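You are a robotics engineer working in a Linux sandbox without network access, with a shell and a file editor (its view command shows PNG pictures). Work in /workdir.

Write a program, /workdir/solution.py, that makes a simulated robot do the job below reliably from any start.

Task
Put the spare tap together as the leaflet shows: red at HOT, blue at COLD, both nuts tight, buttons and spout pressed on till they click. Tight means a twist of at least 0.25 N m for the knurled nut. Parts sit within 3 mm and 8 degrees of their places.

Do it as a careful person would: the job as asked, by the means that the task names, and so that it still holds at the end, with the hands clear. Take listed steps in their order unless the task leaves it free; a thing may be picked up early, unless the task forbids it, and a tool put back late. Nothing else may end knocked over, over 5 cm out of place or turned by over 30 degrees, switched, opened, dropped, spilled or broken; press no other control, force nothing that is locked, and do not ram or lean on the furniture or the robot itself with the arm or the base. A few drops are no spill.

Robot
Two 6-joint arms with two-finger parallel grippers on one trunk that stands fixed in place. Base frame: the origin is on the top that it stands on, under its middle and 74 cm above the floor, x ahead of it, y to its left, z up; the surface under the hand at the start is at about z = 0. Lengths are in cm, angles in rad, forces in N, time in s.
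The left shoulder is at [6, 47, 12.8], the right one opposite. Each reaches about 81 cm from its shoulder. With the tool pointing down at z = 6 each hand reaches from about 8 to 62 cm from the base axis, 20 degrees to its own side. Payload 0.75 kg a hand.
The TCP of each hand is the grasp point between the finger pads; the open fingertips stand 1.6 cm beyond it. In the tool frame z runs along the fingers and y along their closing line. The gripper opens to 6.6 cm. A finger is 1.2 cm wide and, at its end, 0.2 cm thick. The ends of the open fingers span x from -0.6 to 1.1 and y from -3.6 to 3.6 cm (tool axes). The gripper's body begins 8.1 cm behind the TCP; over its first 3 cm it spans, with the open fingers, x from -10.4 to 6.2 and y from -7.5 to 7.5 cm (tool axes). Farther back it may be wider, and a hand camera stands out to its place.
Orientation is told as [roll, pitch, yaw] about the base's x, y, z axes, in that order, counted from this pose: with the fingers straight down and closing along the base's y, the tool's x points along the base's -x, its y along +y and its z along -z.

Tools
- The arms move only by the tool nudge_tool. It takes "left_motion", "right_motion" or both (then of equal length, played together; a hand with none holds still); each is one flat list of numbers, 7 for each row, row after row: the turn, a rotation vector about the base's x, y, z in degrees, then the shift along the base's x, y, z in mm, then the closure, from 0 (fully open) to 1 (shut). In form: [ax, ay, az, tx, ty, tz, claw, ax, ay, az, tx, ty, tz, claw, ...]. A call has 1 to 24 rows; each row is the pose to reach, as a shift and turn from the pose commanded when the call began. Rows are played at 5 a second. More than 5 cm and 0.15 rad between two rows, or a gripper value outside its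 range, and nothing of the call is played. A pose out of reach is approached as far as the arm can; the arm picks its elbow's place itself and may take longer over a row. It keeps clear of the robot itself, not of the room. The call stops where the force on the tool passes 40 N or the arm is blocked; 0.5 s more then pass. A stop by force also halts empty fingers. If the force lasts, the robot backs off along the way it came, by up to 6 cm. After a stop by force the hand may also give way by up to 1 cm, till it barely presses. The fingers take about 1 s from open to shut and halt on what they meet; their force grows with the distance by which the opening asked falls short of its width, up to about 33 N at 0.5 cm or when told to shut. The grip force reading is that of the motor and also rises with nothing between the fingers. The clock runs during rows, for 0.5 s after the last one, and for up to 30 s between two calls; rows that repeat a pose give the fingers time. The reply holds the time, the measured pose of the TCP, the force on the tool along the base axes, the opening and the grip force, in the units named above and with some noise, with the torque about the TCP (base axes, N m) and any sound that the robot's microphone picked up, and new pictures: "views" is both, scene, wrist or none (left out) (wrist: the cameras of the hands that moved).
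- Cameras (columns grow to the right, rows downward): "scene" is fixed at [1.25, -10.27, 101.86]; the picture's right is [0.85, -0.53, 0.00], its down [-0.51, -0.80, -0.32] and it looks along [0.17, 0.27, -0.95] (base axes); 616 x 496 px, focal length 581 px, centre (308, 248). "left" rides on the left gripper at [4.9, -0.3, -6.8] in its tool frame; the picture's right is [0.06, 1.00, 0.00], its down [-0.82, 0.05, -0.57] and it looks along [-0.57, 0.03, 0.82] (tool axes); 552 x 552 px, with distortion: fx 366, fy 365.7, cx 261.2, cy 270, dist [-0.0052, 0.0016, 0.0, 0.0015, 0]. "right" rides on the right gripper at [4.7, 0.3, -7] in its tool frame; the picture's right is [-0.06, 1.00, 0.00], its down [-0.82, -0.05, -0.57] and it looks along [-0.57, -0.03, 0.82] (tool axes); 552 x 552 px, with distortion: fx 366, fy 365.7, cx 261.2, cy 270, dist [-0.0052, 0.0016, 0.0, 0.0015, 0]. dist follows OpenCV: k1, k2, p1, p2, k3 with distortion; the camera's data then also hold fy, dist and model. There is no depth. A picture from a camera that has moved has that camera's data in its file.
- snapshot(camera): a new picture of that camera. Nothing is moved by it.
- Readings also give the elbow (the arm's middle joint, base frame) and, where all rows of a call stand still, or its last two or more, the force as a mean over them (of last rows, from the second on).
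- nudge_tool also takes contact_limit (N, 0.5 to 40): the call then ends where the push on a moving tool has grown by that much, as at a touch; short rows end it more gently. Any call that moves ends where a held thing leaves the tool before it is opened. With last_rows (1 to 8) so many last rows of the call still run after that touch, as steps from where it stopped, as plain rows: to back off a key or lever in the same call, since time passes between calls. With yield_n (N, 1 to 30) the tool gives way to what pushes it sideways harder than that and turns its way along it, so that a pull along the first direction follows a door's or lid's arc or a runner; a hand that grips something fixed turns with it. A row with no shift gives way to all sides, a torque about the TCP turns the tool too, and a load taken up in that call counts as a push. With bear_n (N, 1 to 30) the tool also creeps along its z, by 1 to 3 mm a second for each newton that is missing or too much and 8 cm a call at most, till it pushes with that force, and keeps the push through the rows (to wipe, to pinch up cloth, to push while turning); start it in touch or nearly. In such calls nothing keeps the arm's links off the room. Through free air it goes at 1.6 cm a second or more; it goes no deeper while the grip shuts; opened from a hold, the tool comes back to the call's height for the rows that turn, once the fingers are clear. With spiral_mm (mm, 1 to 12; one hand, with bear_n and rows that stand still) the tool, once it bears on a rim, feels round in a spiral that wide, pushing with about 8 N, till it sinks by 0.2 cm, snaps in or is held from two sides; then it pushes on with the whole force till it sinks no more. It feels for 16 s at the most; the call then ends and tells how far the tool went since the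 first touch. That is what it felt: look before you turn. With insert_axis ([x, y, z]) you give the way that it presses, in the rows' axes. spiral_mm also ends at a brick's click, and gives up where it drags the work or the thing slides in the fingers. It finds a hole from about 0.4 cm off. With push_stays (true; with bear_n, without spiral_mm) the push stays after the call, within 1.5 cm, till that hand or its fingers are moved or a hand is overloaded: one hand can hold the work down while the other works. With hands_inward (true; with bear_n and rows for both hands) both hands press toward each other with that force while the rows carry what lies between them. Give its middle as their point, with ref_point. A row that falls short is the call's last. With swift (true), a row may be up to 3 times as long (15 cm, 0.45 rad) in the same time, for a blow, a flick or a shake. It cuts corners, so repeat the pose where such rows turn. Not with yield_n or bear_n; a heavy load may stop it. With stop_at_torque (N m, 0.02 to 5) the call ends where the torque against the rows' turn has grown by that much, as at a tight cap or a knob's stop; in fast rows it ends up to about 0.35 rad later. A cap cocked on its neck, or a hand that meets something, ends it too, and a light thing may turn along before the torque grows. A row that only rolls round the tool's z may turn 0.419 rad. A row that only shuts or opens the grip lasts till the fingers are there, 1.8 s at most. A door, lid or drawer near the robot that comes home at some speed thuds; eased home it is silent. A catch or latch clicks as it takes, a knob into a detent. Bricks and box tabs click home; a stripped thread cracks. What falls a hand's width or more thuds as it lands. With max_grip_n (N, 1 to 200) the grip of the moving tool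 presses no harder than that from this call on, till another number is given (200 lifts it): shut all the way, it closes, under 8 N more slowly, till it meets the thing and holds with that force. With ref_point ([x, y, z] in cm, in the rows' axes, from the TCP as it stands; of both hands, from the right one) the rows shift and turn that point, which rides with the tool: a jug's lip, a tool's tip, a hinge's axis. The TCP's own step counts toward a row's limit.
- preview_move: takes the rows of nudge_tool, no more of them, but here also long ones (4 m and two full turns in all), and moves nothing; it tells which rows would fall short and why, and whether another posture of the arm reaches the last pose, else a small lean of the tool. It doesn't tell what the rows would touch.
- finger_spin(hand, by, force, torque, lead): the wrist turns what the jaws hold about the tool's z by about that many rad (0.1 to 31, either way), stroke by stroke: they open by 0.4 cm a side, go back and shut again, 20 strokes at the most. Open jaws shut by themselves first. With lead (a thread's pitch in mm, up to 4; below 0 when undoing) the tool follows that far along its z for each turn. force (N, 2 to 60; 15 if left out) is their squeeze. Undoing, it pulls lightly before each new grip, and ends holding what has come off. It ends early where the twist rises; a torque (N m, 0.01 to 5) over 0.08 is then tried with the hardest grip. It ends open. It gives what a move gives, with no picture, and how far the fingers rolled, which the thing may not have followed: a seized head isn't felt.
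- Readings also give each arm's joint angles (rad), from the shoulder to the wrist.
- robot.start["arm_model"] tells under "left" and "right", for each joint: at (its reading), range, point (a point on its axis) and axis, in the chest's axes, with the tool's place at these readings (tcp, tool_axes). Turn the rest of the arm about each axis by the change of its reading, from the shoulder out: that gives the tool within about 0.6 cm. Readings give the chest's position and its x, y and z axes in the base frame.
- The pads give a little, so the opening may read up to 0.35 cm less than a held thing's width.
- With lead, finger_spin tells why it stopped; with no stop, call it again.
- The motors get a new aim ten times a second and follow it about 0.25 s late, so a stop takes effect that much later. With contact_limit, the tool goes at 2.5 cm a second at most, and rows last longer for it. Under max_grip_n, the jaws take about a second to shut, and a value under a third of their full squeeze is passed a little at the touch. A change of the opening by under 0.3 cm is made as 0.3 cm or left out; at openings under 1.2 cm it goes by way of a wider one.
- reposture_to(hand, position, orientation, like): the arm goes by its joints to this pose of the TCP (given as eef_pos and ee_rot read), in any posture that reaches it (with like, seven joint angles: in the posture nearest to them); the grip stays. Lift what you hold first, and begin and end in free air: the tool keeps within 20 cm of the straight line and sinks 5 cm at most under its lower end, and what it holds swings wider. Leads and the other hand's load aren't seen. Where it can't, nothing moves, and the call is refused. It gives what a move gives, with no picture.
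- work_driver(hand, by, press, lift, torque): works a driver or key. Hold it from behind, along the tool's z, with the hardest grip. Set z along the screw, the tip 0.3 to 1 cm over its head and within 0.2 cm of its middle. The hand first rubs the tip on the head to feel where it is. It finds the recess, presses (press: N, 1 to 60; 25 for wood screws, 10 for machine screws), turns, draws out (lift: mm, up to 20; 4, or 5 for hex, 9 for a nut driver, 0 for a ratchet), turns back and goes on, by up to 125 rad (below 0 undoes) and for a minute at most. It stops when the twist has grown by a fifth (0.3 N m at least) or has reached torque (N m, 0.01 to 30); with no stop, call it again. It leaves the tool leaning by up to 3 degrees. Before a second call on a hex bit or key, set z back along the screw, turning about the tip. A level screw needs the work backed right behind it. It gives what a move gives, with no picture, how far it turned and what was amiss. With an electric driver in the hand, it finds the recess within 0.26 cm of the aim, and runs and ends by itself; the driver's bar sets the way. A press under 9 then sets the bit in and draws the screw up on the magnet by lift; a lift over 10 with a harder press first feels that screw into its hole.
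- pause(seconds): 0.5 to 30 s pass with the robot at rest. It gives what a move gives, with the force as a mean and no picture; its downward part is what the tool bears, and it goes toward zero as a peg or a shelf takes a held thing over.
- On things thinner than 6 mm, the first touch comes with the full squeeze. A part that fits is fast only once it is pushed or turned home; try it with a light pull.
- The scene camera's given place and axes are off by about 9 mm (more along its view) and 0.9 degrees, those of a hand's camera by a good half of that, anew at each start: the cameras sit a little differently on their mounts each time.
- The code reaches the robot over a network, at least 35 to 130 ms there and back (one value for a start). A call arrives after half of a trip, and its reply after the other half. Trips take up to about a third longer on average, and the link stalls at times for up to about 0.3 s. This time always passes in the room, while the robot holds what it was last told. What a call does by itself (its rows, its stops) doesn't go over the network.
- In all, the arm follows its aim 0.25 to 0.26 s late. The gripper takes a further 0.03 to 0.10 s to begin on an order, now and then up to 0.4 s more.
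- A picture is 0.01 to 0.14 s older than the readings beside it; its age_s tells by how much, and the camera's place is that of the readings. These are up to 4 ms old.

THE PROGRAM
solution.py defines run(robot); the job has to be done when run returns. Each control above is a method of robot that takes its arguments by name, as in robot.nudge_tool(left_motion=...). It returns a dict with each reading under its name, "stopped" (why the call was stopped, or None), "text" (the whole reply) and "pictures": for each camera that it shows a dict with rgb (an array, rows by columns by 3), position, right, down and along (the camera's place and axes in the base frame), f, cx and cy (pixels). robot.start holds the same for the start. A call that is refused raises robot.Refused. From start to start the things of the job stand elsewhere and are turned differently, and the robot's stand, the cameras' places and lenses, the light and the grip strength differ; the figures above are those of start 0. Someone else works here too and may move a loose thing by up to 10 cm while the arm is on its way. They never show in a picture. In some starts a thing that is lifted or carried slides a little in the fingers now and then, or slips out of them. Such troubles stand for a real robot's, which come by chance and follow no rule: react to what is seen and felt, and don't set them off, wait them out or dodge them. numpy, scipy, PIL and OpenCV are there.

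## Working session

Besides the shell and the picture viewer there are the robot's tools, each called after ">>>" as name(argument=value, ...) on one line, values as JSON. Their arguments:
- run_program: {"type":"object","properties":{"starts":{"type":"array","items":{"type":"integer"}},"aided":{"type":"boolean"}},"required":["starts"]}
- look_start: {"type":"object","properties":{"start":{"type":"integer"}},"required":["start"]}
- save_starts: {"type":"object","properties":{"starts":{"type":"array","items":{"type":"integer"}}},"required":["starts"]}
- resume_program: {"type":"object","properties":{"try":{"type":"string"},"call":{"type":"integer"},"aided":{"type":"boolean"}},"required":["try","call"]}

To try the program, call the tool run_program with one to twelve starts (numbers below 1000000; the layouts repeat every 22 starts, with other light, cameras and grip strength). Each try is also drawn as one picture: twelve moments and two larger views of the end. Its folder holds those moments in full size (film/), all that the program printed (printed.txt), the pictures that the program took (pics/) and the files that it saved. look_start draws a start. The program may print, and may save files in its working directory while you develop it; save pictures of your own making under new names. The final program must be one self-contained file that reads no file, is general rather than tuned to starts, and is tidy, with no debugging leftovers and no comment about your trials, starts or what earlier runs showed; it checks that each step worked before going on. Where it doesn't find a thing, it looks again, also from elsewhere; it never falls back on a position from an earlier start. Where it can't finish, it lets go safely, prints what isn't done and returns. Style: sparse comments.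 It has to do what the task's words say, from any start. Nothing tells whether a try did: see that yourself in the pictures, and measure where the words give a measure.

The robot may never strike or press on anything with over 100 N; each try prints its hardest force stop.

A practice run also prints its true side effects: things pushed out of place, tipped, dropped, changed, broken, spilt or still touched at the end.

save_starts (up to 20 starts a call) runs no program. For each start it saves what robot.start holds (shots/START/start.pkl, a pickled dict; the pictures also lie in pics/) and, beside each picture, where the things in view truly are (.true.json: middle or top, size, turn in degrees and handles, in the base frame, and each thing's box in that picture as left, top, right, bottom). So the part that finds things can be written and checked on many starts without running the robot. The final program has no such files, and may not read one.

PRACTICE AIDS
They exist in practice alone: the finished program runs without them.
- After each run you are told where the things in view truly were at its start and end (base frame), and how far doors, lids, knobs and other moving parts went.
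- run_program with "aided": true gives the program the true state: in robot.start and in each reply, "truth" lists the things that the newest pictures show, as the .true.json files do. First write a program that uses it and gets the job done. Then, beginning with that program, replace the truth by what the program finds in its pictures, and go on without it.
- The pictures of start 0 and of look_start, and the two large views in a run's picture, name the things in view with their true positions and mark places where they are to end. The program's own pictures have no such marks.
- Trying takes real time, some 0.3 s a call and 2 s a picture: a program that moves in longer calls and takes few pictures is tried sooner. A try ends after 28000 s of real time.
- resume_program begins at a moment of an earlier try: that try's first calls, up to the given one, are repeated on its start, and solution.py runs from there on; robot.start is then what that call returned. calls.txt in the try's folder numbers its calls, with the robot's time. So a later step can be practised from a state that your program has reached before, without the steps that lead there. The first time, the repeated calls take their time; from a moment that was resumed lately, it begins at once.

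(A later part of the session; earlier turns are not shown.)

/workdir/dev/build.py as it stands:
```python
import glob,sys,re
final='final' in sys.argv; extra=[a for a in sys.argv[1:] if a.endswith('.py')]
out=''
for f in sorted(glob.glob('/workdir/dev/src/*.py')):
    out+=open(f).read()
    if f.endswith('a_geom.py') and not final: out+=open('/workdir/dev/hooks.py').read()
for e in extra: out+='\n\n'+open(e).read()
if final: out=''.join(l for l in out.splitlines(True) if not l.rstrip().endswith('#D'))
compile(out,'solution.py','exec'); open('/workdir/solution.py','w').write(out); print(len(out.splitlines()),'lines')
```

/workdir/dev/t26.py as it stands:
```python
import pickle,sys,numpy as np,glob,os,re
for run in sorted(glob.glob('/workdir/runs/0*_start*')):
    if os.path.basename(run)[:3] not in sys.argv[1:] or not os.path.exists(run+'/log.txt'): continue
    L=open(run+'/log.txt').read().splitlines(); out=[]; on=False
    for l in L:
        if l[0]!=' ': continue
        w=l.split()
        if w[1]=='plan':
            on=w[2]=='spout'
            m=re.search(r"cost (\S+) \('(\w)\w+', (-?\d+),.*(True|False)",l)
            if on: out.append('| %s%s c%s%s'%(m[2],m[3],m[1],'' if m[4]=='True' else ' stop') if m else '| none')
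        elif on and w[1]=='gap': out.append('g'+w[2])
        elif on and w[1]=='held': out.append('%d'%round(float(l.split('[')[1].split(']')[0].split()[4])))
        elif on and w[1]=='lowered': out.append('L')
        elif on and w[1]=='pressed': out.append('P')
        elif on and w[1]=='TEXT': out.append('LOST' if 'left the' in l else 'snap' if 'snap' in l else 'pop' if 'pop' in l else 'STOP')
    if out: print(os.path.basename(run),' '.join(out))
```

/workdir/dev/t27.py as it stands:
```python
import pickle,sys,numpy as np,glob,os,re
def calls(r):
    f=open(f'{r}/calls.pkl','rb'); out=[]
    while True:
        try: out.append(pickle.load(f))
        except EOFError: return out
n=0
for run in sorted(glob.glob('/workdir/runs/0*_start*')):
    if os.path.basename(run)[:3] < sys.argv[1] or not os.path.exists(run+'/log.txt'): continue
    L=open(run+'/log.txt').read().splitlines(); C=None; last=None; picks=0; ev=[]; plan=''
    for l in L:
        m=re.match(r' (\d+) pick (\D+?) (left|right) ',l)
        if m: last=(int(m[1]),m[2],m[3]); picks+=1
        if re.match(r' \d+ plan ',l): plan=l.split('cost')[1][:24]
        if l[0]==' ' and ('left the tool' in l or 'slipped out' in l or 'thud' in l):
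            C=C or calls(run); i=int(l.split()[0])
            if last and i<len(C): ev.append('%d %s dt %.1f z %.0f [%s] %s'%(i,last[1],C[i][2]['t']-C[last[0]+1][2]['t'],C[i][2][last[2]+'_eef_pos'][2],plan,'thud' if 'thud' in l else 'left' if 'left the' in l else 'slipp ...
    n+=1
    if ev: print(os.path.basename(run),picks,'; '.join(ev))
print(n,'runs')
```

>>> run_program(starts=[86,87,90,92,93,98,99,100,101,102,103,104])

```text
start 86: the program ran to its end; ended at 1244 s after 769 calls; force stops 0; side effects: none; picture: runs/028_start86/film.png
truly, at the start (base frame, cm): red cartridge middle [32.1, -8.1, 3.2], turned 61.0 degrees; valve cover middle [50.1, 0.3, 1.7], turned 179.0 degrees; square handle middle [28.2, 30.4, 1.1], turned -85.0 degrees; blue cartridge middle [12.4, -4.8, 3.2], turned -115.0 degrees; valve cover middle [65.0, 43.7, 1.7], turned -115.0 degrees; square handle middle [30.0, 53.0, 1.1], turned 161.0 degrees; spout flange middle [13.5, 7.4, 0.7], turned 31.0 degrees; knurled nut middle [23.3, 4.6, 0.8], turned 103.0 degrees; red button middle [22.5, 35.3, 0.6], turned -154.0 degrees; knurled nut middle [23.6, -12.5, 0.8], turned -59.0 degrees; blue button middle [31.7, 37.9, 0.6], turned -115.0 degrees; tap spout middle [36.3, -22.6, 2.1], turned 116.0 degrees; cartridge stand middle [26.5, 17.0, 0.7], turned -90.0 degrees; spout stand middle [42.7, -17.0, 1.7], turned -90.0 degrees; leaflet middle [65.4, 10.6, 13.3], turned -90.0 degrees
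truly, at the end (base frame, cm): valve cover middle [40.0, 19.9, 5.7], turned -180.0 degrees; square handle middle [40.0, 20.0, 8.8], turned -90.0 degrees; valve cover middle [40.0, -0.1, 5.7], turned 180.0 degrees; square handle middle [40.0, 0.1, 8.8], turned -90.0 degrees; spout flange middle [40.0, 10.0, 4.7], turned 0.0 degrees; red button middle [40.0, 20.0, 10.6], turned -132.0 degrees; blue button middle [40.0, 0.0, 10.6], turned 60.0 degrees; tap spout middle [35.0, 10.0, 10.8], turned -90.0 degrees; cartridge stand middle [26.5, 17.0, 0.7], turned -90.0 degrees

start 87: the program ran to its end; ended at 1135 s after 735 calls; force stops 0; side effects: none; picture: runs/028_start87/film.png
truly, at the start (base frame, cm): red cartridge middle [35.7, 4.3, 3.2], turned -70.0 degrees; valve cover middle [46.6, 39.7, 1.7], turned -60.0 degrees; square handle middle [13.8, 21.3, 1.1], turned 8.0 degrees; blue cartridge middle [17.5, 35.6, 3.2], turned 27.0 degrees; valve cover middle [36.4, 36.8, 1.7], turned 18.0 degrees; square handle middle [32.6, 22.3, 1.1], turned -48.0 degrees; spout flange middle [16.3, -34.3, 0.7], turned -65.0 degrees; knurled nut middle [18.4, -11.1, 0.8], turned 170.0 degrees; red button middle [26.0, 19.5, 0.6], turned 172.0 degrees; knurled nut middle [35.8, -20.2, 0.8], turned 36.0 degrees; blue button middle [24.0, 28.5, 0.6], turned -69.0 degrees; tap spout middle [38.3, -36.1, 2.7], turned -62.0 degrees; leaflet middle [54.2, 7.0, 13.3], turned -89.0 degrees; cartridge stand middle [16.5, 7.0, 0.7], turned -90.0 degrees; spout stand middle [31.3, -31.6, 1.7], turned -63.0 degrees
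truly, at the end (base frame, cm): valve cover middle [30.1, -10.0, 5.7], turned 0.0 degrees; square handle middle [30.0, -10.0, 8.8], turned -180.0 degrees; valve cover middle [30.1, 10.0, 5.7], turned -90.0 degrees; square handle middle [30.0, 9.9, 8.8], turned -90.0 degrees; spout flange middle [30.0, 0.1, 4.7], turned 90.0 degrees; red button middle [30.0, 10.0, 10.6], turned 19.0 degrees; blue button middle [30.0, -9.9, 10.6], turned 55.0 degrees; tap spout middle [25.0, 0.0, 10.8], turned -90.0 degrees; spout stand middle [31.3, -31.6, 1.7], turned -63.0 degrees

start 90: the program ran to its end; ended at 1105 s after 699 calls; force stops 0; side effects: none; picture: runs/028_start90/film.png
truly, at the start (base frame, cm): red cartridge middle [25.4, -24.2, 3.2], turned -1.0 degrees; valve cover middle [11.8, 5.3, 1.7], turned 149.0 degrees; square handle middle [14.8, -11.2, 1.1], turned -115.0 degrees; blue cartridge middle [17.4, -2.1, 3.2], turned -158.0 degrees; valve cover middle [49.8, 24.1, 1.7], turned -41.0 degrees; square handle middle [32.3, 13.8, 1.1], turned 90.0 degrees; spout flange middle [14.7, -27.1, 0.7], turned -102.0 degrees; knurled nut middle [34.0, -10.3, 0.8], turned -174.0 degrees; red button middle [28.6, 6.9, 0.6], turned 118.0 degrees; knurled nut middle [25.5, -15.3, 0.8], turned -85.0 degrees; blue button middle [27.4, 23.8, 0.6], turned 107.0 degrees; tap spout middle [30.7, -45.8, 2.6], turned -102.0 degrees; spout stand middle [35.5, -37.4, 1.7], turned -87.0 degrees; leaflet middle [58.6, -17.1, 13.3], turned -84.0 degrees
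truly, at the end (base frame, cm): valve cover middle [40.1, -19.9, 5.7], turned 90.0 degrees; square handle middle [40.1, -20.0, 8.8], turned -180.0 degrees; valve cover middle [40.1, 0.0, 5.7], turned -90.0 degrees; square handle middle [39.9, 0.0, 8.8], turned -90.0 degrees; spout flange middle [39.9, -10.1, 4.7], turned -180.0 degrees; red button middle [39.9, 0.0, 10.6], turned 122.0 degrees; blue button middle [40.0, -20.0, 10.6], turned 135.0 degrees; tap spout middle [35.0, -10.0, 10.8], turned -90.0 degrees; spout stand middle [35.5, -37.3, 1.7], turned -87.0 degrees

start 92: the program ran to its end; ended at 1123 s after 709 calls; force stops 0; side effects: none; picture: runs/028_start92/film.png
truly, at the start (base frame, cm): red cartridge middle [27.6, 3.3, 3.2], turned -70.0 degrees; valve cover middle [42.4, -3.1, 1.7], turned -90.0 degrees; square handle middle [29.7, 29.6, 1.1], turned 101.0 degrees; blue cartridge middle [19.6, -7.1, 3.2], turned -122.0 degrees; valve cover middle [42.3, 21.4, 1.7], turned -168.0 degrees; square handle middle [8.2, 24.4, 1.1], turned 29.0 degrees; spout flange middle [11.7, -17.9, 0.7], turned 169.0 degrees; knurled nut middle [11.3, -3.3, 0.8], turned 15.0 degrees; red button middle [16.1, 21.2, 0.6], turned -54.0 degrees; knurled nut middle [20.5, -13.3, 0.8], turned -173.0 degrees; blue button middle [21.6, 17.3, 0.6], turned 47.0 degrees; tap spout middle [29.1, -29.0, 2.1], turned 59.0 degrees; spout stand middle [37.7, -27.0, 1.7], turned -90.0 degrees; cartridge stand middle [21.5, 7.0, 0.7], turned -90.0 degrees; leaflet middle [60.0, -0.5, 13.3], turned -94.0 degrees
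truly, at the end (base frame, cm): valve cover middle [35.1, -9.9, 5.7], turned -180.0 degrees; square handle middle [35.0, 9.9, 8.8], turned 90.0 degrees; valve cover middle [35.0, 9.9, 5.7], turned -180.0 degrees; square handle middle [35.0, -10.0, 8.8], turned 179.0 degrees; spout flange middle [35.1, -0.1, 4.7], turned 180.0 degrees; red button middle [35.1, 10.0, 10.6], turned -47.0 degrees; blue button middle [35.0, -10.0, 10.6], turned 136.0 degrees; tap spout middle [30.0, 0.0, 10.8], turned -90.0 degrees; spout stand middle [37.7, -27.0, 1.7], turned -90.0 degrees

start 93: the program ran to its end; ended at 1091 s after 695 calls; force stops 0; side effects: none; picture: runs/028_start93/film.png
truly, at the start (base frame, cm): red cartridge middle [42.6, 10.0, 3.2], turned 49.0 degrees; valve cover middle [27.7, 30.5, 1.7], turned 95.0 degrees; square handle middle [21.8, 43.4, 1.1], turned 2.0 degrees; blue cartridge middle [28.8, 5.9, 3.2], turned 22.0 degrees; valve cover middle [38.6, 25.1, 1.7], turned 145.0 degrees; square handle middle [41.9, 38.6, 1.1], turned 75.0 degrees; spout flange middle [21.4, -19.8, 0.7], turned -130.0 degrees; knurled nut middle [12.3, 13.7, 0.8], turned -142.0 degrees; red button middle [18.8, 21.8, 0.6], turned 6.0 degrees; knurled nut middle [21.8, -8.8, 0.8], turned 133.0 degrees; blue button middle [13.9, 21.0, 0.6], turned 102.0 degrees; tap spout middle [27.8, -34.7, 2.1], turned 91.0 degrees; spout stand middle [37.7, -22.0, 1.7], turned -90.0 degrees; cartridge stand middle [21.5, 12.0, 0.7], turned -90.0 degrees; leaflet middle [60.4, 6.0, 13.3], turned -87.0 degrees
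truly, at the end (base frame, cm): valve cover middle [35.1, -4.9, 5.7], turned 180.0 degrees; square handle middle [35.0, -4.9, 8.8], turned 90.0 degrees; valve cover middle [35.0, 15.0, 5.7], turned 0.0 degrees; square handle middle [35.0, 15.0, 8.8], turned 0.0 degrees; spout flange middle [35.0, 5.1, 4.7], turned 90.0 degrees; red button middle [35.0, 15.0, 10.6], turned 7.0 degrees; blue button middle [35.0, -5.0, 10.6], turned -102.0 degrees; tap spout middle [30.0, 5.0, 10.8], turned -90.0 degrees; spout stand middle [37.7, -22.0, 1.7], turned -90.0 degrees

start 98: the program ran to its end; ended at 1467 s after 933 calls; force stops 0; side effects: none; picture: runs/028_start98/film.png
truly, at the start (base frame, cm): red cartridge middle [42.1, 1.2, 3.2], turned 91.0 degrees; valve cover middle [26.4, 35.2, 1.7], turned -92.0 degrees; square handle middle [36.1, 12.8, 1.1], turned 78.0 degrees; blue cartridge middle [19.4, 21.5, 3.2], turned -143.0 degrees; valve cover middle [42.3, 25.3, 1.7], turned 11.0 degrees; square handle middle [0.0, 9.8, 1.1], turned -40.0 degrees; spout flange middle [38.8, -24.8, 0.7], turned -78.0 degrees; knurled nut middle [19.5, -12.3, 0.8], turned 78.0 degrees; red button middle [22.9, 15.6, 0.6], turned -41.0 degrees; knurled nut middle [19.5, -19.1, 0.8], turned 129.0 degrees; blue button middle [27.9, 16.8, 0.6], turned 70.0 degrees; tap spout middle [28.3, -42.2, 2.1], turned 102.0 degrees; leaflet middle [55.7, -0.7, 13.3], turned -90.0 degrees; spout stand middle [28.9, -33.8, 1.7], turned -95.0 degrees; cartridge stand middle [16.5, 2.0, 0.7], turned -90.0 degrees
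truly, at the end (base frame, cm): valve cover middle [29.9, -15.0, 5.7], turned 0.0 degrees; square handle middle [30.0, 5.0, 8.8], turned -90.0 degrees; valve cover middle [30.1, 4.9, 5.7], turned -90.0 degrees; square handle middle [30.1, -15.0, 8.8], turned 0.0 degrees; spout flange middle [29.9, -5.0, 4.7], turned 90.0 degrees; red button middle [30.0, 5.0, 10.6], turned -14.0 degrees; blue button middle [30.0, -14.9, 10.6], turned 115.0 degrees; tap spout middle [25.0, -5.0, 10.8], turned -90.0 degrees; spout stand middle [28.9, -33.8, 1.7], turned -95.0 degrees

start 99: the program ran to its end; ended at 1306 s after 790 calls; force stops 0; side effects: none; picture: runs/028_start99/film.png
truly, at the start (base frame, cm): red cartridge middle [32.3, 19.1, 3.2], turned -55.0 degrees; valve cover middle [21.5, 26.7, 1.7], turned -148.0 degrees; square handle middle [42.8, 17.0, 1.1], turned 172.0 degrees; blue cartridge middle [11.0, -3.9, 3.2], turned 160.0 degrees; valve cover middle [37.9, 28.0, 1.7], turned -20.0 degrees; square handle middle [9.4, 3.4, 1.1], turned 42.0 degrees; spout flange middle [41.9, -11.1, 0.7], turned -79.0 degrees; knurled nut middle [15.2, -17.4, 0.8], turned 57.0 degrees; red button middle [27.0, 13.2, 0.6], turned 8.0 degrees; knurled nut middle [26.6, -11.8, 0.8], turned -1.0 degrees; blue button middle [0.8, 9.2, 0.6], turned -96.0 degrees; tap spout middle [32.7, -39.9, 2.1], turned 126.0 degrees; cartridge stand middle [21.5, 2.0, 0.7], turned -90.0 degrees; spout stand middle [32.4, -33.5, 1.7], turned -115.0 degrees; leaflet middle [59.2, 5.4, 13.3], turned -94.0 degrees
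truly, at the end (base frame, cm): valve cover middle [35.0, -14.9, 5.7], turned 0.0 degrees; square handle middle [35.0, 5.0, 8.8], turned 179.0 degrees; valve cover middle [34.9, 5.1, 5.7], turned -90.0 degrees; square handle middle [35.0, -15.0, 8.8], turned 90.0 degrees; spout flange middle [35.0, -5.0, 4.7], turned 90.0 degrees; red button middle [35.0, 5.0, 10.6], turned 36.0 degrees; blue button middle [35.0, -15.0, 10.6], turned -64.0 degrees; tap spout middle [30.0, -5.0, 10.8], turned -90.0 degrees; spout stand middle [32.4, -33.5, 1.7], turned -115.0 degrees

start 100: the program ran to its end; ended at 1117 s after 741 calls; force stops 0; side effects: none; picture: runs/028_start100/film.png
truly, at the start (base frame, cm): red cartridge middle [13.0, 12.7, 3.2], turned 55.0 degrees; valve cover middle [48.8, 24.0, 1.7], turned 151.0 degrees; square handle middle [39.4, 37.0, 1.1], turned -115.0 degrees; blue cartridge middle [32.9, 3.7, 3.2], turned 130.0 degrees; valve cover middle [49.7, 38.6, 1.7], turned -129.0 degrees; square handle middle [22.5, 48.4, 1.1], turned 100.0 degrees; spout flange middle [47.8, 9.9, 0.7], turned 122.0 degrees; knurled nut middle [19.2, 15.4, 0.8], turned -152.0 degrees; red button middle [30.6, 25.1, 0.6], turned -149.0 degrees; knurled nut middle [20.4, -9.8, 0.8], turned -56.0 degrees; blue button middle [15.0, 31.5, 0.6], turned 5.0 degrees; tap spout middle [41.5, -26.5, 2.7], turned -127.0 degrees; cartridge stand middle [26.5, 17.0, 0.7], turned -90.0 degrees; spout stand middle [48.4, -20.9, 1.7], turned -102.0 degrees; leaflet middle [65.5, 16.2, 13.3], turned -89.0 degrees
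truly, at the end (base frame, cm): valve cover middle [40.0, 19.9, 5.7], turned -180.0 degrees; square handle middle [40.0, 19.9, 8.8], turned -90.0 degrees; valve cover middle [40.1, 0.0, 5.7], turned -90.0 degrees; square handle middle [40.1, 0.0, 8.8], turned 180.0 degrees; spout flange middle [39.9, 10.0, 4.7], turned -90.0 degrees; red button middle [40.0, 20.0, 10.6], turned -24.0 degrees; blue button middle [40.0, 0.0, 10.6], turned -108.0 degrees; tap spout middle [35.0, 10.0, 10.8], turned -90.0 degrees; cartridge stand middle [26.5, 17.0, 0.7], turned -90.0 degrees

start 101: the program ran to its end; ended at 1295 s after 804 calls; force stops 0; side effects: none; picture: runs/028_start101/film.png
truly, at the start (base frame, cm): red cartridge middle [9.8, 19.4, 3.2], turned -111.0 degrees; valve cover middle [27.4, 7.3, 1.7], turned -4.0 degrees; square handle middle [31.6, 27.5, 1.1], turned -85.0 degrees; blue cartridge middle [26.0, -2.1, 3.2], turned 6.0 degrees; valve cover middle [44.5, 11.9, 1.7], turned -31.0 degrees; square handle middle [56.3, 38.0, 1.1], turned 111.0 degrees; spout flange middle [19.2, -18.2, 0.7], turned 52.0 degrees; knurled nut middle [11.5, 4.1, 0.8], turned -152.0 degrees; red button middle [18.4, 19.8, 0.6], turned 88.0 degrees; knurled nut middle [23.2, -10.8, 0.8], turned -178.0 degrees; blue button middle [16.2, 31.5, 0.6], turned -104.0 degrees; tap spout middle [40.4, -31.8, 2.1], turned -159.0 degrees; spout stand middle [37.8, -21.7, 1.7], turned -91.0 degrees; cartridge stand middle [21.5, 12.0, 0.7], turned -90.0 degrees; leaflet middle [60.6, 10.0, 13.3], turned -92.0 degrees
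truly, at the end (base frame, cm): valve cover middle [35.1, -4.9, 5.7], turned -90.0 degrees; square handle middle [35.0, 15.0, 8.8], turned -180.0 degrees; valve cover middle [35.0, 14.9, 5.7], turned 180.0 degrees; square handle middle [35.0, -5.0, 8.8], turned 90.0 degrees; spout flange middle [35.0, 5.1, 4.7], turned -90.0 degrees; red button middle [35.0, 15.0, 10.6], turned 87.0 degrees; blue button middle [35.0, -5.0, 10.6], turned 140.0 degrees; tap spout middle [30.0, 5.0, 10.8], turned -90.0 degrees; spout stand middle [37.8, -21.7, 1.7], turned -91.0 degrees

start 102: the program ran to its end; ended at 1197 s after 805 calls; force stops 0; side effects: none; picture: runs/028_start102/film.png
truly, at the start (base frame, cm): red cartridge middle [26.5, 11.5, 3.2], turned 85.0 degrees; valve cover middle [53.7, 46.0, 1.7], turned -140.0 degrees; square handle middle [30.0, 43.0, 1.1], turned -93.0 degrees; blue cartridge middle [20.3, 30.1, 3.2], turned -63.0 degrees; valve cover middle [31.1, 25.2, 1.7], turned -14.0 degrees; square handle middle [28.4, 33.9, 1.1], turned 71.0 degrees; spout flange middle [23.9, -25.3, 0.7], turned -64.0 degrees; knurled nut middle [15.4, 5.9, 0.8], turned 10.0 degrees; red button middle [15.6, 28.1, 0.6], turned 57.0 degrees; knurled nut middle [14.6, -14.3, 0.8], turned 66.0 degrees; blue button middle [18.1, 37.0, 0.6], turned 77.0 degrees; tap spout middle [30.1, -8.5, 2.1], turned 93.0 degrees; cartridge stand middle [21.5, 12.0, 0.7], turned -90.0 degrees; spout stand middle [37.8, -22.0, 1.7], turned -90.0 degrees; leaflet middle [56.5, 15.1, 13.3], turned -99.0 degrees
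truly, at the end (base frame, cm): valve cover middle [35.1, -5.1, 5.7], turned -90.0 degrees; square handle middle [35.0, -5.0, 8.8], turned 0.0 degrees; valve cover middle [35.1, 15.0, 5.7], turned 90.0 degrees; square handle middle [35.1, 14.9, 8.8], turned 0.0 degrees; spout flange middle [35.1, 5.1, 4.7], turned -180.0 degrees; red button middle [35.0, 15.0, 10.6], turned 77.0 degrees; blue button middle [35.0, -5.0, 10.6], turned -166.0 degrees; tap spout middle [30.0, 5.0, 10.8], turned -90.0 degrees; spout stand middle [37.8, -22.0, 1.7], turned -90.0 degrees

start 103: the program ran to its end; ended at 1305 s after 800 calls; force stops 0; side effects: none; picture: runs/028_start103/film.png
truly, at the start (base frame, cm): red cartridge middle [34.9, 25.5, 3.2], turned -131.0 degrees; valve cover middle [51.2, 36.4, 1.7], turned 119.0 degrees; square handle middle [23.8, 23.3, 1.1], turned 29.0 degrees; blue cartridge middle [49.4, -4.2, 3.2], turned -157.0 degrees; valve cover middle [48.2, 11.2, 1.7], turned -123.0 degrees; square handle middle [25.8, 42.5, 1.1], turned -151.0 degrees; spout flange middle [32.1, -6.4, 0.7], turned 178.0 degrees; knurled nut middle [21.9, 1.4, 0.8], turned 90.0 degrees; red button middle [19.8, 15.8, 0.6], turned 57.0 degrees; knurled nut middle [22.1, -15.0, 0.8], turned 58.0 degrees; blue button middle [30.8, 31.0, 0.6], turned -51.0 degrees; tap spout middle [47.1, -23.2, 6.5], turned -119.0 degrees; cartridge stand middle [26.5, 12.0, 0.7], turned -90.0 degrees; spout stand middle [49.7, -24.8, 1.7], turned -119.0 degrees; leaflet middle [64.6, 5.4, 13.3], turned -91.0 degrees
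truly, at the end (base frame, cm): valve cover middle [40.1, -5.0, 5.7], turned 90.0 degrees; square handle middle [40.0, 14.9, 8.8], turned 0.0 degrees; valve cover middle [40.0, 15.0, 5.7], turned 180.0 degrees; square handle middle [40.0, -5.0, 8.8], turned -90.0 degrees; spout flange middle [40.0, 4.9, 4.7], turned -180.0 degrees; red button middle [40.0, 15.0, 10.6], turned 55.0 degrees; blue button middle [40.0, -4.9, 10.6], turned 135.0 degrees; tap spout middle [35.0, 5.0, 10.8], turned -89.0 degrees; spout stand middle [49.6, -24.7, 1.7], turned -119.0 degrees

start 104: the program ran to its end; ended at 1499 s after 943 calls; force stops 0; side effects: none; picture: runs/028_start104/film.png
truly, at the start (base frame, cm): red cartridge middle [24.0, -7.9, 3.2], turned -22.0 degrees; valve cover middle [18.2, 14.8, 1.7], turned 59.0 degrees; square handle middle [34.0, 18.2, 1.1], turned -72.0 degrees; blue cartridge middle [46.5, -8.2, 3.2], turned 83.0 degrees; valve cover middle [40.4, 27.8, 1.7], turned 11.0 degrees; square handle middle [48.4, 14.7, 1.1], turned -6.0 degrees; spout flange middle [30.8, -23.8, 0.7], turned 105.0 degrees; knurled nut middle [20.0, 4.7, 0.8], turned 96.0 degrees; red button middle [26.9, 18.5, 0.6], turned -99.0 degrees; knurled nut middle [14.4, -12.1, 0.8], turned 101.0 degrees; blue button middle [29.0, 32.1, 0.6], turned 11.0 degrees; tap spout middle [43.8, -28.1, 2.8], turned 58.0 degrees; cartridge stand middle [26.5, 2.0, 0.7], turned -90.0 degrees; spout stand middle [42.8, -32.0, 1.7], turned -90.0 degrees; leaflet middle [64.5, -6.9, 13.3], turned -90.0 degrees
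truly, at the end (base frame, cm): valve cover middle [40.0, -15.0, 5.7], turned 90.0 degrees; square handle middle [40.0, 5.0, 8.8], turned -90.0 degrees; blue cartridge middle [40.0, -14.9, 7.6], turned 91.0 degrees; valve cover middle [40.0, 5.0, 5.7], turned -90.0 degrees; square handle middle [40.0, -14.9, 8.8], turned 0.0 degrees; spout flange middle [40.0, -5.0, 4.7], turned -90.0 degrees; red button middle [40.0, 5.0, 10.6], turned -106.0 degrees; blue button middle [40.0, -14.9, 10.6], turned 36.0 degrees; tap spout middle [35.0, -5.0, 10.8], turned -90.0 degrees; spout stand middle [42.8, -32.0, 1.7], turned -90.0 degrees
```

```bash
cd /workdir; python dev/t27.py 028; for r in runs/028_start*/; do echo "== $r $(cat $r/printed.txt | head -3)"; grep -v '^~' $r/log.txt | grep -E "TROUBLE|GAVE|refind" | cut -c1-120 | head -8; done; python dev/t26.py 028 | tail -20
```

```text
028_start100 14 129 nut dt 3.7 z 6 [ 0.2 ('left', 0, array([] left
028_start90 14 637 spout dt 2.2 z 8 [ 3.0 ('right', 45, array] left
12 runs
== runs/028_start100/ 
 129 TROUBLE the arm was stopped
== runs/028_start101/ 
 102 refind best 57 q 0.77 plain 57 q 0.77
 226 TROUBLE the nut is not where it was
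 708 TROUBLE the fingers did not get round the spout
== runs/028_start102/ 
 388 TROUBLE the cover is not where it was
 724 refind best 18 q 0.44 plain 11 q 0.47
 727 refind best 10 q 0.36 plain 9 q 0.43
== runs/028_start103/ 
 484 refind best 180 q 0.98 plain 179 q 0.98
 701 refind best 37 q 0.62 plain 35 q 0.61
 704 refind best 45 q 0.67 plain 44 q 0.66
 707 refind best 45 q 0.67 plain 45 q 0.67
 728 refind best 51 q 0.77 plain 30 q 0.58
 731 TROUBLE the spout has moved in the fingers
 757 refind best 41 q 0.70 plain 44 q 0.73
 760 refind best 50 q 0.74 plain 49 q 0.73
== runs/028_start104/ 
 200 refind best 75 q 0.86 plain 50 q 0.68
 532 TROUBLE the handle is not where it was
 548 refind best 181 q 0.98 plain 180 q 0.98
 588 refind best 185 q 0.94 plain 61 q 0.56
 797 refind best 179 q 0.90 plain 179 q 0.90
 843 refind best 55 q 0.72 plain 58 q 0.73
 846 refind best 55 q 0.68 plain 37 q 0.56
 849 refind best 58 q 0.69 plain 58 q 0.69
== runs/028_start86/ 
 82 refind best 78 q 0.77 plain 76 q 0.76
 144 refind best 23 q 0.80 plain 19 q 0.76
 489 refind best 169 q 0.94 plain 168 q 0.93
 676 refind best 210 q 0.96 plain 209 q 0.96
== runs/028_start87/ 
 593 refind best 20 q 0.76 plain 20 q 0.77
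 596 refind best 23 q 0.80 plain 22 q 0.79
 611 refind best 23 q 0.82 plain 18 q 0.71
 673 refind best 30 q 0.61 plain 28 q 0.58
 675 refind best 40 q 0.68 plain 37 q 0.66
 678 refind best 39 q 0.67 plain 40 q 0.67
 693 refind best 39 q 0.61 plain 6 q 0.26
 696 refind best 39 q 0.61 plain 38 q 0.61
== runs/028_start90/ 
 47 refind best 30 q 0.70 plain 32 q 0.72
 50 refind best 34 q 0.74 plain 35 q 0.75
 66 refind best 22 q 0.69 plain 24 q 0.71
 622 refind best 169 q 0.87 plain 168 q 0.86
 637 TROUBLE the arm was stopped
 654 refind best 65 q 0.76 plain 65 q 0.76
 657 refind best 58 q 0.71 plain 58 q 0.71
 660 refind best 57 q 0.70 plain 57 q 0.70
== runs/028_start92/ 
 131 TROUBLE the fingers did not get round the nut
 621 refind best 181 q 0.91 plain 180 q 0.90
 662 refind best 62 q 0.76 plain 59 q 0.74
 668 refind best 56 q 0.72 plain 58 q 0.73
 689 refind best 55 q 0.68 plain 48 q 0.64
== runs/028_start93/ 
 427 refind best 199 q 0.97 plain 54 q 0.57
 542 refind best 19 q 0.76 plain 19 q 0.76
 554 refind best 23 q 0.79 plain 22 q 0.83
 648 refind best 50 q 0.77 plain 47 q 0.75
 673 refind best 50 q 0.75 plain 50 q 0.75
== runs/028_start98/ 
 38 TROUBLE the red cartridge is not where it was
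 59 refind best 37 q 0.78 plain 37 q 0.73
 62 refind best 35 q 0.71 plain 35 q 0.66
 71 refind best 26 q 0.73 plain 20 q 0.69
 189 refind best 84 q 0.92 plain 34 q 0.53
 235 refind best 76 q 0.94 plain 23 q 0.49
 737 TROUBLE the blue button is not where it was
 843 refind best 196 q 0.92 plain 197 q 0.92
== runs/028_start99/ 
 81 refind best 47 q 0.77 plain 46 q 0.76
 379 TROUBLE the cover is not where it was
 484 refind best 174 q 0.96 plain 174 q 0.96
 743 refind best 57 q 0.74 plain 52 q 0.72
 746 refind best 64 q 0.77 plain 57 q 0.72
 749 refind best 56 q 0.72 plain 56 q 0.72
 768 refind best 58 q 0.72 plain 57 q 0.71
028_start100 | r-64 c6.4 stop g4.08 0 0 | l0 c0.5 g4.08 0 0 0 L 1 snap P
028_start101 | r75 c7.5 stop g4.06 0 0 | l45 c2.0 | r-64 c7.1 stop g4.06 -1 0 | l-8 c1.2 g4.09 0 0 0 L 1 snap P
028_start102 | r38 c3.0 g4.06 0 0 | l16 c2.1 g4.09 -2 -2 -1 L -1 snap P
028_start103 | r45 c2.9 g4.07 0 0 0 L -5 -5 -9 | r45 c2.7 g4.07 2 2 2 L 0 snap P
028_start104 | r90 c7.1 stop g4.06 -1 0 | r45 c1.8 g4.06 0 -3 -3 L -8 -8 -9 | r45 c1.8 g4.06 0 -4 -4 L -6 snap P
028_start86 | r-64 c6.4 stop g4.08 0 0 | l0 c0.5 g4.08 0 0 0 L 0 snap P
028_start87 | r45 c2.1 g4.06 0 0 0 L -4 -4 L -5 snap P
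028_start90 | r45 c3.0 g4.08 LOST | r45 c3.1 g4.08 0 0 0 L -1 snap P
028_start92 | r90 c7.2 stop g4.07 -1 -1 | r45 c2.0 g4.07 1 1 1 L -1 snap P
028_start93 | r90 c8.4 stop g4.08 -2 -2 | r45 c2.0 g4.08 1 1 1 L 0 snap P
028_start98 | r38 c17.0 stop g4.36 1 1 | r0 c0.4 g4.09 1 1 1 L 1 snap P
028_start99 | r45 c2.0 g4.07 0 0 0 L -1 snap P
```

```bash
cd /workdir; python dev/build.py final; grep -n "open(\|note(\|#D" solution.py | head
```

```text
2094 lines
```

>>> run_program(starts=[105,106,107])

```text
start 105: the program ran to its end; ended at 1316 s after 835 calls; force stops 0; side effects: none; picture: runs/029_start105/film.png
truly, at the start (base frame, cm): red cartridge middle [28.2, -1.5, 3.2], turned 127.0 degrees; valve cover middle [29.8, 33.1, 1.7], turned -30.0 degrees; square handle middle [49.5, 21.6, 1.1], turned 62.0 degrees; blue cartridge middle [42.9, 2.6, 3.2], turned 29.0 degrees; valve cover middle [30.7, 21.9, 1.7], turned -94.0 degrees; square handle middle [12.4, 10.9, 1.1], turned 69.0 degrees; spout flange middle [11.8, -20.7, 0.7], turned 40.0 degrees; knurled nut middle [24.2, -7.4, 0.8], turned 15.0 degrees; red button middle [26.0, 11.0, 0.6], turned 105.0 degrees; knurled nut middle [21.9, -21.8, 0.8], turned -147.0 degrees; blue button middle [20.3, 29.9, 0.6], turned -113.0 degrees; tap spout middle [23.7, -34.7, 2.1], turned 15.0 degrees; cartridge stand middle [21.5, 2.0, 0.7], turned -90.0 degrees; spout stand middle [33.8, -35.4, 1.7], turned -93.0 degrees; leaflet middle [61.5, -8.6, 13.3], turned -90.0 degrees
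truly, at the end (base frame, cm): valve cover middle [34.9, -14.9, 5.7], turned 90.0 degrees; square handle middle [35.0, 5.0, 8.8], turned -90.0 degrees; valve cover middle [35.0, 4.9, 5.7], turned -180.0 degrees; square handle middle [35.0, -15.0, 8.8], turned 90.0 degrees; spout flange middle [35.0, -5.0, 4.7], turned 90.0 degrees; red button middle [35.0, 5.0, 10.6], turned -127.0 degrees; blue button middle [35.0, -14.9, 10.6], turned -82.0 degrees; tap spout middle [30.0, -5.0, 10.8], turned -90.0 degrees; spout stand middle [33.8, -35.4, 1.7], turned -93.0 degrees

start 106: the program ran to its end; ended at 1352 s after 900 calls; force stops 0; side effects: none; picture: runs/029_start106/film.png
truly, at the start (base frame, cm): red cartridge middle [44.2, 1.0, 3.2], turned -78.0 degrees; valve cover middle [36.0, 28.2, 1.7], turned -125.0 degrees; square handle middle [34.3, 18.8, 1.1], turned 54.0 degrees; blue cartridge middle [43.5, -14.3, 3.2], turned 120.0 degrees; valve cover middle [44.1, -7.1, 1.7], turned -111.0 degrees; square handle middle [3.4, 12.8, 1.1], turned 11.0 degrees; spout flange middle [8.7, -3.1, 0.7], turned 180.0 degrees; knurled nut middle [25.7, -13.4, 0.8], turned 67.0 degrees; red button middle [27.5, 9.9, 0.6], turned -73.0 degrees; knurled nut middle [16.8, -11.8, 0.8], turned 154.0 degrees; blue button middle [23.3, 18.4, 0.6], turned 179.0 degrees; tap spout middle [43.2, -40.2, 2.1], turned 101.0 degrees; cartridge stand middle [21.5, 2.0, 0.7], turned -90.0 degrees; leaflet middle [59.5, 6.2, 13.3], turned -91.0 degrees; spout stand middle [45.8, -33.4, 1.7], turned -108.0 degrees
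truly, at the end (base frame, cm): valve cover middle [35.1, -14.9, 5.7], turned 0.0 degrees; square handle middle [35.0, 5.0, 8.8], turned 0.0 degrees; valve cover middle [35.0, 5.1, 5.7], turned 0.0 degrees; square handle middle [35.0, -14.9, 8.8], turned 0.0 degrees; spout flange middle [35.1, -4.9, 4.7], turned 0.0 degrees; red button middle [35.0, 5.0, 10.6], turned 33.0 degrees; blue button middle [35.0, -14.9, 10.6], turned -151.0 degrees; tap spout middle [30.0, -5.0, 10.8], turned -90.0 degrees; spout stand middle [45.8, -33.4, 1.7], turned -108.0 degrees

start 107: the program ran to its end; ended at 1177 s after 753 calls; force stops 0; side effects: none; picture: runs/029_start107/film.png
truly, at the start (base frame, cm): red cartridge middle [47.0, 17.3, 3.2], turned 104.0 degrees; valve cover middle [45.6, 24.8, 1.7], turned 151.0 degrees; square handle middle [34.6, 39.6, 1.1], turned 124.0 degrees; blue cartridge middle [23.0, 26.0, 3.2], turned -171.0 degrees; valve cover middle [55.8, 39.4, 1.7], turned 177.0 degrees; square handle middle [24.0, 37.5, 1.1], turned -164.0 degrees; spout flange middle [25.5, -14.0, 0.7], turned 137.0 degrees; knurled nut middle [33.4, -3.8, 0.8], turned 1.0 degrees; red button middle [29.3, 24.0, 0.6], turned -70.0 degrees; knurled nut middle [16.1, -16.4, 0.8], turned 81.0 degrees; blue button middle [41.6, 35.2, 0.6], turned -166.0 degrees; tap spout middle [31.6, -32.7, 2.1], turned 128.0 degrees; cartridge stand middle [26.5, 12.0, 0.7], turned -90.0 degrees; spout stand middle [27.6, -25.8, 1.7], turned -78.0 degrees; leaflet middle [63.7, -0.6, 13.3], turned -89.0 degrees
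truly, at the end (base frame, cm): valve cover middle [40.0, 15.0, 5.7], turned 90.0 degrees; square handle middle [40.1, -5.1, 8.8], turned -180.0 degrees; valve cover middle [40.1, -5.1, 5.7], turned -180.0 degrees; square handle middle [40.0, 15.0, 8.8], turned 180.0 degrees; spout flange middle [40.1, 4.9, 4.7], turned 180.0 degrees; red button middle [40.0, 15.0, 10.6], turned -96.0 degrees; blue button middle [40.0, -5.1, 10.6], turned 11.0 degrees; tap spout middle [35.0, 5.0, 10.8], turned -90.0 degrees; spout stand middle [27.6, -25.8, 1.7], turned -78.0 degrees
```

```bash
cd /workdir; cp solution.py dev/final_029.py; python dev/build.py; python dev/t27.py 010; cat dev/mock.py | head -150
```

```text
2198 lines
014_start4 4 301 nut dt 68.2 z 8 [ 0.5 ('left', 0, array([] left
015_start15 11 279 nut dt 2.5 z 5 [ 0.5 ('right', 0, array(] left; 279 nut dt 2.5 z 5 [ 0.5 ('right', 0, array(] slipped; 296 nut dt 3.1 z 5 [ 0.5 ('right', 0, array(] left; 296 nut dt 3.1 z 5 [ 0.5 ('right', 0, array(] slipped
015_start9 9 288 nut dt 159.5 z 10 [ 2.0 ('right', -8, array] left
017_start52 4 274 nut dt 52.1 z 8 [ 0.2 ('right', 0, array(] slipped
017_start55 15 679 flange dt 37.4 z 6 [ 5.7 ('right', -16, arra] slipped; 695 flange dt 70.3 z 27 [ 5.7 ('right', -16, arra] thud; 713 flange dt 3.0 z 4 [ 1.6 ('right', 0, array(] left; 740 flange dt 18.5 z 13 [ 1.6 ('right', 0, array(] left
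017_start56 12 677 spout dt 93.9 z 18 [ 1.3 ('right', -52, arra] left
020_start53 15 308 nut dt 134.2 z 10 [ 2.2 ('left', 8, array([] left
020_start66 13 243 nut dt 180.0 z 7 [ 0.3 ('left', 0, array([] left
020_start68 3 194 nut dt 132.0 z 9 [ 3.5 ('right', 16, array] left; 262 nut dt 251.4 z 9 [ 3.5 ('right', 16, array] left; 312 nut dt 338.6 z 8 [ 3.5 ('right', 16, array] left
020_start75 4 326 nut dt 128.3 z 10 [ 2.0 ('left', -8, array(] left; 359 nut dt 190.7 z 9 [ 2.0 ('left', -8, array(] left; 384 nut dt 233.8 z 9 [ 2.0 ('left', -8, array(] left; 399 nut dt 261.3 z 8 [ 2.0 ('left', -8, array(] left; 416 nut dt 288.3 z 8 [ 2.0 ('left', -8, array(] left; 432 nut dt 316.2 z 7 [ 2.0 ('left', -8, array(] left; 448 nut dt 342.4 z 9 [ 2.0 ('left', -8, array(] left; 465 nut dt 369.5 z 6 [ 2.0 ('left', -8, array(] left
020_start76 16 344 nut dt 169.5 z 7 [ 0.2 ('right', 0, array(] left; 748 spout dt 12.0 z 22 [ 3.3 ('right', -52, arra] left
021_start78 4 141 nut dt 5.6 z 12 [ 0.2 ('left', 0, array([] left
021_start80 13 667 spout dt 20.0 z 34 [ 2.5 ('right', -52, arra] thud
021_start82 17 262 nut dt 3.0 z 5 [ 0.5 ('right', 0, array(] left
021_start83 19 747 spout dt 9.1 z 20 [ 1.4 ('right', -52, arra] left; 765 spout dt 6.9 z 8 [ 8.0 ('right', -90, arra] left; 816 spout dt 3.4 z 7 [ 1.7 ('left', -60, array] left; 818 spout dt 9.6 z 21 [ 1.7 ('left', -60, array] slipped; 863 spout dt 49.1 z 14 [ 1.7 ('left', -60, array] left
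022_start83 16 432 cover dt 5.3 z 12 [ 0.3 ('right', 0, array(] left
028_start100 14 129 nut dt 3.7 z 6 [ 0.2 ('left', 0, array([] left
028_start90 14 637 spout dt 2.2 z 8 [ 3.0 ('right', 45, array] left
91 runs
# crude stand-in for the robot, only to catch logic errors before a real try
import sys,os,json,pickle,runpy,time
lay=int(sys.argv[1]); d=f'/tmp/mock{lay}'; os.system(f'rm -rf {d}'); os.makedirs(d); os.chdir(d)
S=runpy.run_path('/workdir/solution.py'); globals().update({k:v for k,v in S.items() if not k.startswith('__')})
L=json.load(open('/workdir/dev/layouts.json'))[str(lay)]; rng=np.random.default_rng(lay)
KN={'red cartridge':RED_CARTRIDGE,'blue cartridge':BLUE_CARTRIDGE,'valve cover':COVER,'square handle':HANDLE,'knurled nut':NUT,'red button':RED_BUTTON,'blue button':BLUE_BUTTON,'spout flange':FLANGE,'tap spout':SPOUT,'cartridge stand':CARTRIDGE_STAND,'spout stand':SPOUT_STAND,'leaflet':LEAFLET}
B=[]; dk=(35,-10)
for t in L:
    k=KN[t['name']]; x,y,z=t['centre']
    if k is CARTRIDGE_STAND: dk=(x+13.5,y-7)
    if k is SPOUT:
        R=turn(EZ,t['yaw']+90)@(turn(EX,-90 if t['yaw']>0 else 90) if t['tilt']>45 else turn(EY,-t['tilt'])); T=pose((x,y,z))@R@pose(-k.model.centre)
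    else: T=standing(x,y,t['yaw']+(90 if k is LEAFLET else 0))
    B.append([k,T])
B.append([DECK,standing(*dk)])
COL={BRASS:(170,140,70),WHITE:(200,195,185),RED:(170,50,50),BLUE:(40,80,160),WOOD:(165,120,85),DARK:(45,43,40),HOLE:(60,50,30)}
class R:
    class Refused(Exception): pass
    def __init__(s):
        s.st=pickle.load(open(f'/workdir/shots/{lay}/start.pkl','rb')); s.A={}
        for h in('left','right'):
            c=Chain(s.st,h); T=pose(s.st[h+'_eef_pos'],Rotation.from_euler('xyz',s.st[h+'_ee_rot']).as_matrix()@DOWN); p=s.st['pictures'][h]
            s.A[h]=dict(c=c,q=c.joints(T),cmd=T,gap=6.6,off=rng.normal(0,[.01,.015,.015,.03,.03,.03]),M=inv(T)@View(p,(0,0)).told,held=None,F=0,dM=pose(rng.normal(0,.25,3)),snd='',turns=0)
        s.start=s.st
    def true(s,a): return a['c'].tool(a['q']+a['off'])
    def reply(s,stopped=None,**extra):
        o=dict(stopped=stopped,text='t: 0',pictures={},**extra)
        for h,a in s.A.items():
            T=a['c'].tool(a['q']); o[h+'_eef_pos']=list(T[:3,3].round(2)); o[h+'_ee_rot']=list(Rotation.from_matrix(T[:3,:3]@DOWN).as_euler('xyz').round(3)); o[h+'_finger_gap']=a['gap']; o[h+'_force']=[0,0,a['F']]; o[h+'_moment']=[0,0,0.4*(a['turns']>17)]; o[h+'_joint angles']=[0]*7; o[h+'_finger_force']=0
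            o['text']+=a['snd']; a['snd']=''
        return o
    def floor(s,b):
        k,T=b; p=T[:3,3]-[*dk,0]
        if abs(p[0])<1 and min(abs(p[1]-y) for y in(-10,0,10))<1 and k in S.get('LEVEL',{}): return S['LEVEL'][k]-T[2,3]
        return -apply(T,k.model.corners)[:,2].min()
    def drive(s,a,T,claw):
        aim=a['c'].joints(T); assert (aim>a['c'].low-.02).all() and (aim<a['c'].high+.02).all(),aim
        hi=np.array([4,40,13,4,6,7])*1e-3; lo=np.array([-4,0,0,-5,-8,-6])*1e-3; q=np.clip(a['q'],aim+lo,aim+hi); a['turns']=(a['turns']+max(q[5]-a['q'][5],0)*bool(a['held'] and a['held'][0][0] is NUT)) if s.true(a)[2,3]<9 else 0; a['q']=q+(q!=a['q'])*rng.normal(0,.0007,6); a['cmd']=T; a['F']=0
        if a['held']:
            b,rel=a['held']; b[1]=s.true(a)@rel; up=s.floor(b)
            if up>0: a['q']=a['c'].joints(shifted(a['c'].tool(a['q']),up*EZ)); b[1]=s.true(a)@rel; a['F']=up*12; a['snd']='\nheard: snap'*(b[0] in(SPOUT,*BUTTONS))
        if claw is None: return
        want=6.6*(1-claw)
        if a['held'] and want>a['gap']: b=a['held'][0]; b[1]=shifted(b[1],s.floor(b)*EZ); a['held']=None
        if not a['held']:
            W=s.true(a); line=apply(W,PINCH+np.linspace(-a['gap']/2,a['gap']/2,67)[:,None]*EY)
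            for b in sorted(B,key=lambda b:-b[0].size):
                ins=b[0].model.clearance(apply(inv(b[1]),line))<0
                if b[0].loose and ins.any() and np.ptp(np.flatnonzero(ins))*a['gap']/66>want: a['gap']=np.ptp(np.flatnonzero(ins))*a['gap']/66; a['held']=(b,inv(W)@b[1]); break
            else: a['gap']=want
    def nudge_tool(s,left_motion=None,right_motion=None,**kw):
        for h,m in(('left',left_motion),('right',right_motion)):
            if m:
                a=s.A[h]; C=P=a['cmd']; m=np.reshape(m,(-1,7)); assert len(m)<=24
                for r in m:
                    T=pose(C[:3,3]+r[3:6]/10,rot(rad(r[:3]))@C[:3,:3]); assert distance(T,P)<5 and angle(T,P)<8.59,(distance(T,P),angle(T,P)); P=T; s.drive(a,T,r[6])
        return s.snapshot('left' if left_motion else 'right') if kw.get('views')=='wrist' else s.reply()
    def reposture_to(s,hand,position,orientation,like=None):
        s.drive(s.A[hand],pose(position,Rotation.from_euler('xyz',orientation).as_matrix()@DOWN),None); return s.reply()
    def pause(s,seconds): return s.reply()
    def finger_spin(s,hand,**kw): return s.reply('the twist rose',strokes=3)
    def snapshot(s,camera):
        a=s.A[camera]; p=dict(s.st['pictures'][camera]); told=a['c'].tool(a['q'])@a['M']
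        p.update(position=told[:3,3],right=told[:3,0],down=told[:3,1],along=told[:3,2]); v=View(p,(0,0)); base=inv(s.true(a)@a['dM']@a['M'])
        im=np.zeros((1104,1104,3),'uint8'); im[:]=(85,102,115); items=[]
        for k,T in B:
            for pc in k.model.pieces:
                m=Model(); m.pieces=[pc]; items.append((apply(T,pc[5])[:,2].max()-30*(k is LEAFLET),m,base@T))
            m=Model(); m.holes=k.model.holes; items.append((apply(T,k.model.corners)[:,2].max()+.001,m,base@T))
        items.append((99,finger_model(a['gap']),base@s.true(a)))
        for z,m,T in sorted(items,key=lambda i:i[0]):
            for poly,mat in v.outlines(m,T):
                if not m.holes or T[2,3]>3: cv2.fillConvexPoly(im,np.round((poly*2+.5-.5*unit(poly-poly.mean(0)))*8).astype('i4'),tuple(float(c*(.85+.15*(z%1))) for c in COL[mat]),shift=3)
                if m.pieces and mat in (BRASS,RED,BLUE) and T[2,3]<18 and (inv(T)[2,3]>12 or inv(T)[2,3]>m.pieces[0][5][:,2].max()) and np.ptp(m.pieces[0][5][:,2])<4:
                    pts=m.pieces[0][5]; zs=np.unique(pts[:,2].round(3))
                    for zz,sh in ([(zs[-2],1.15)] if len(zs)==3 and len(pts)==36 and np.ptp(pts[:,0])>2 else [])+[(zs[-1],.7)]:
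                        P=apply(T,pts[np.abs(pts[:,2]-zz)<.002])
                        if P[:,2].min()>1 and len(P)>2: cv2.fillConvexPoly(im,np.round((cv2.convexHull(v.project(P).astype('f4'))[:,0]*2+.5)*8).astype('i4'),tuple(float(c*sh) for c in COL[mat]),shift=3)
        p['rgb']=cv2.resize(im,(552,552),interpolation=cv2.INTER_AREA); o=s.reply(); o['pictures']={camera:p}; return o
t=time.time(); S['run'](R()); print('mock',lay,'%.0f s'%(time.time()-t))
```

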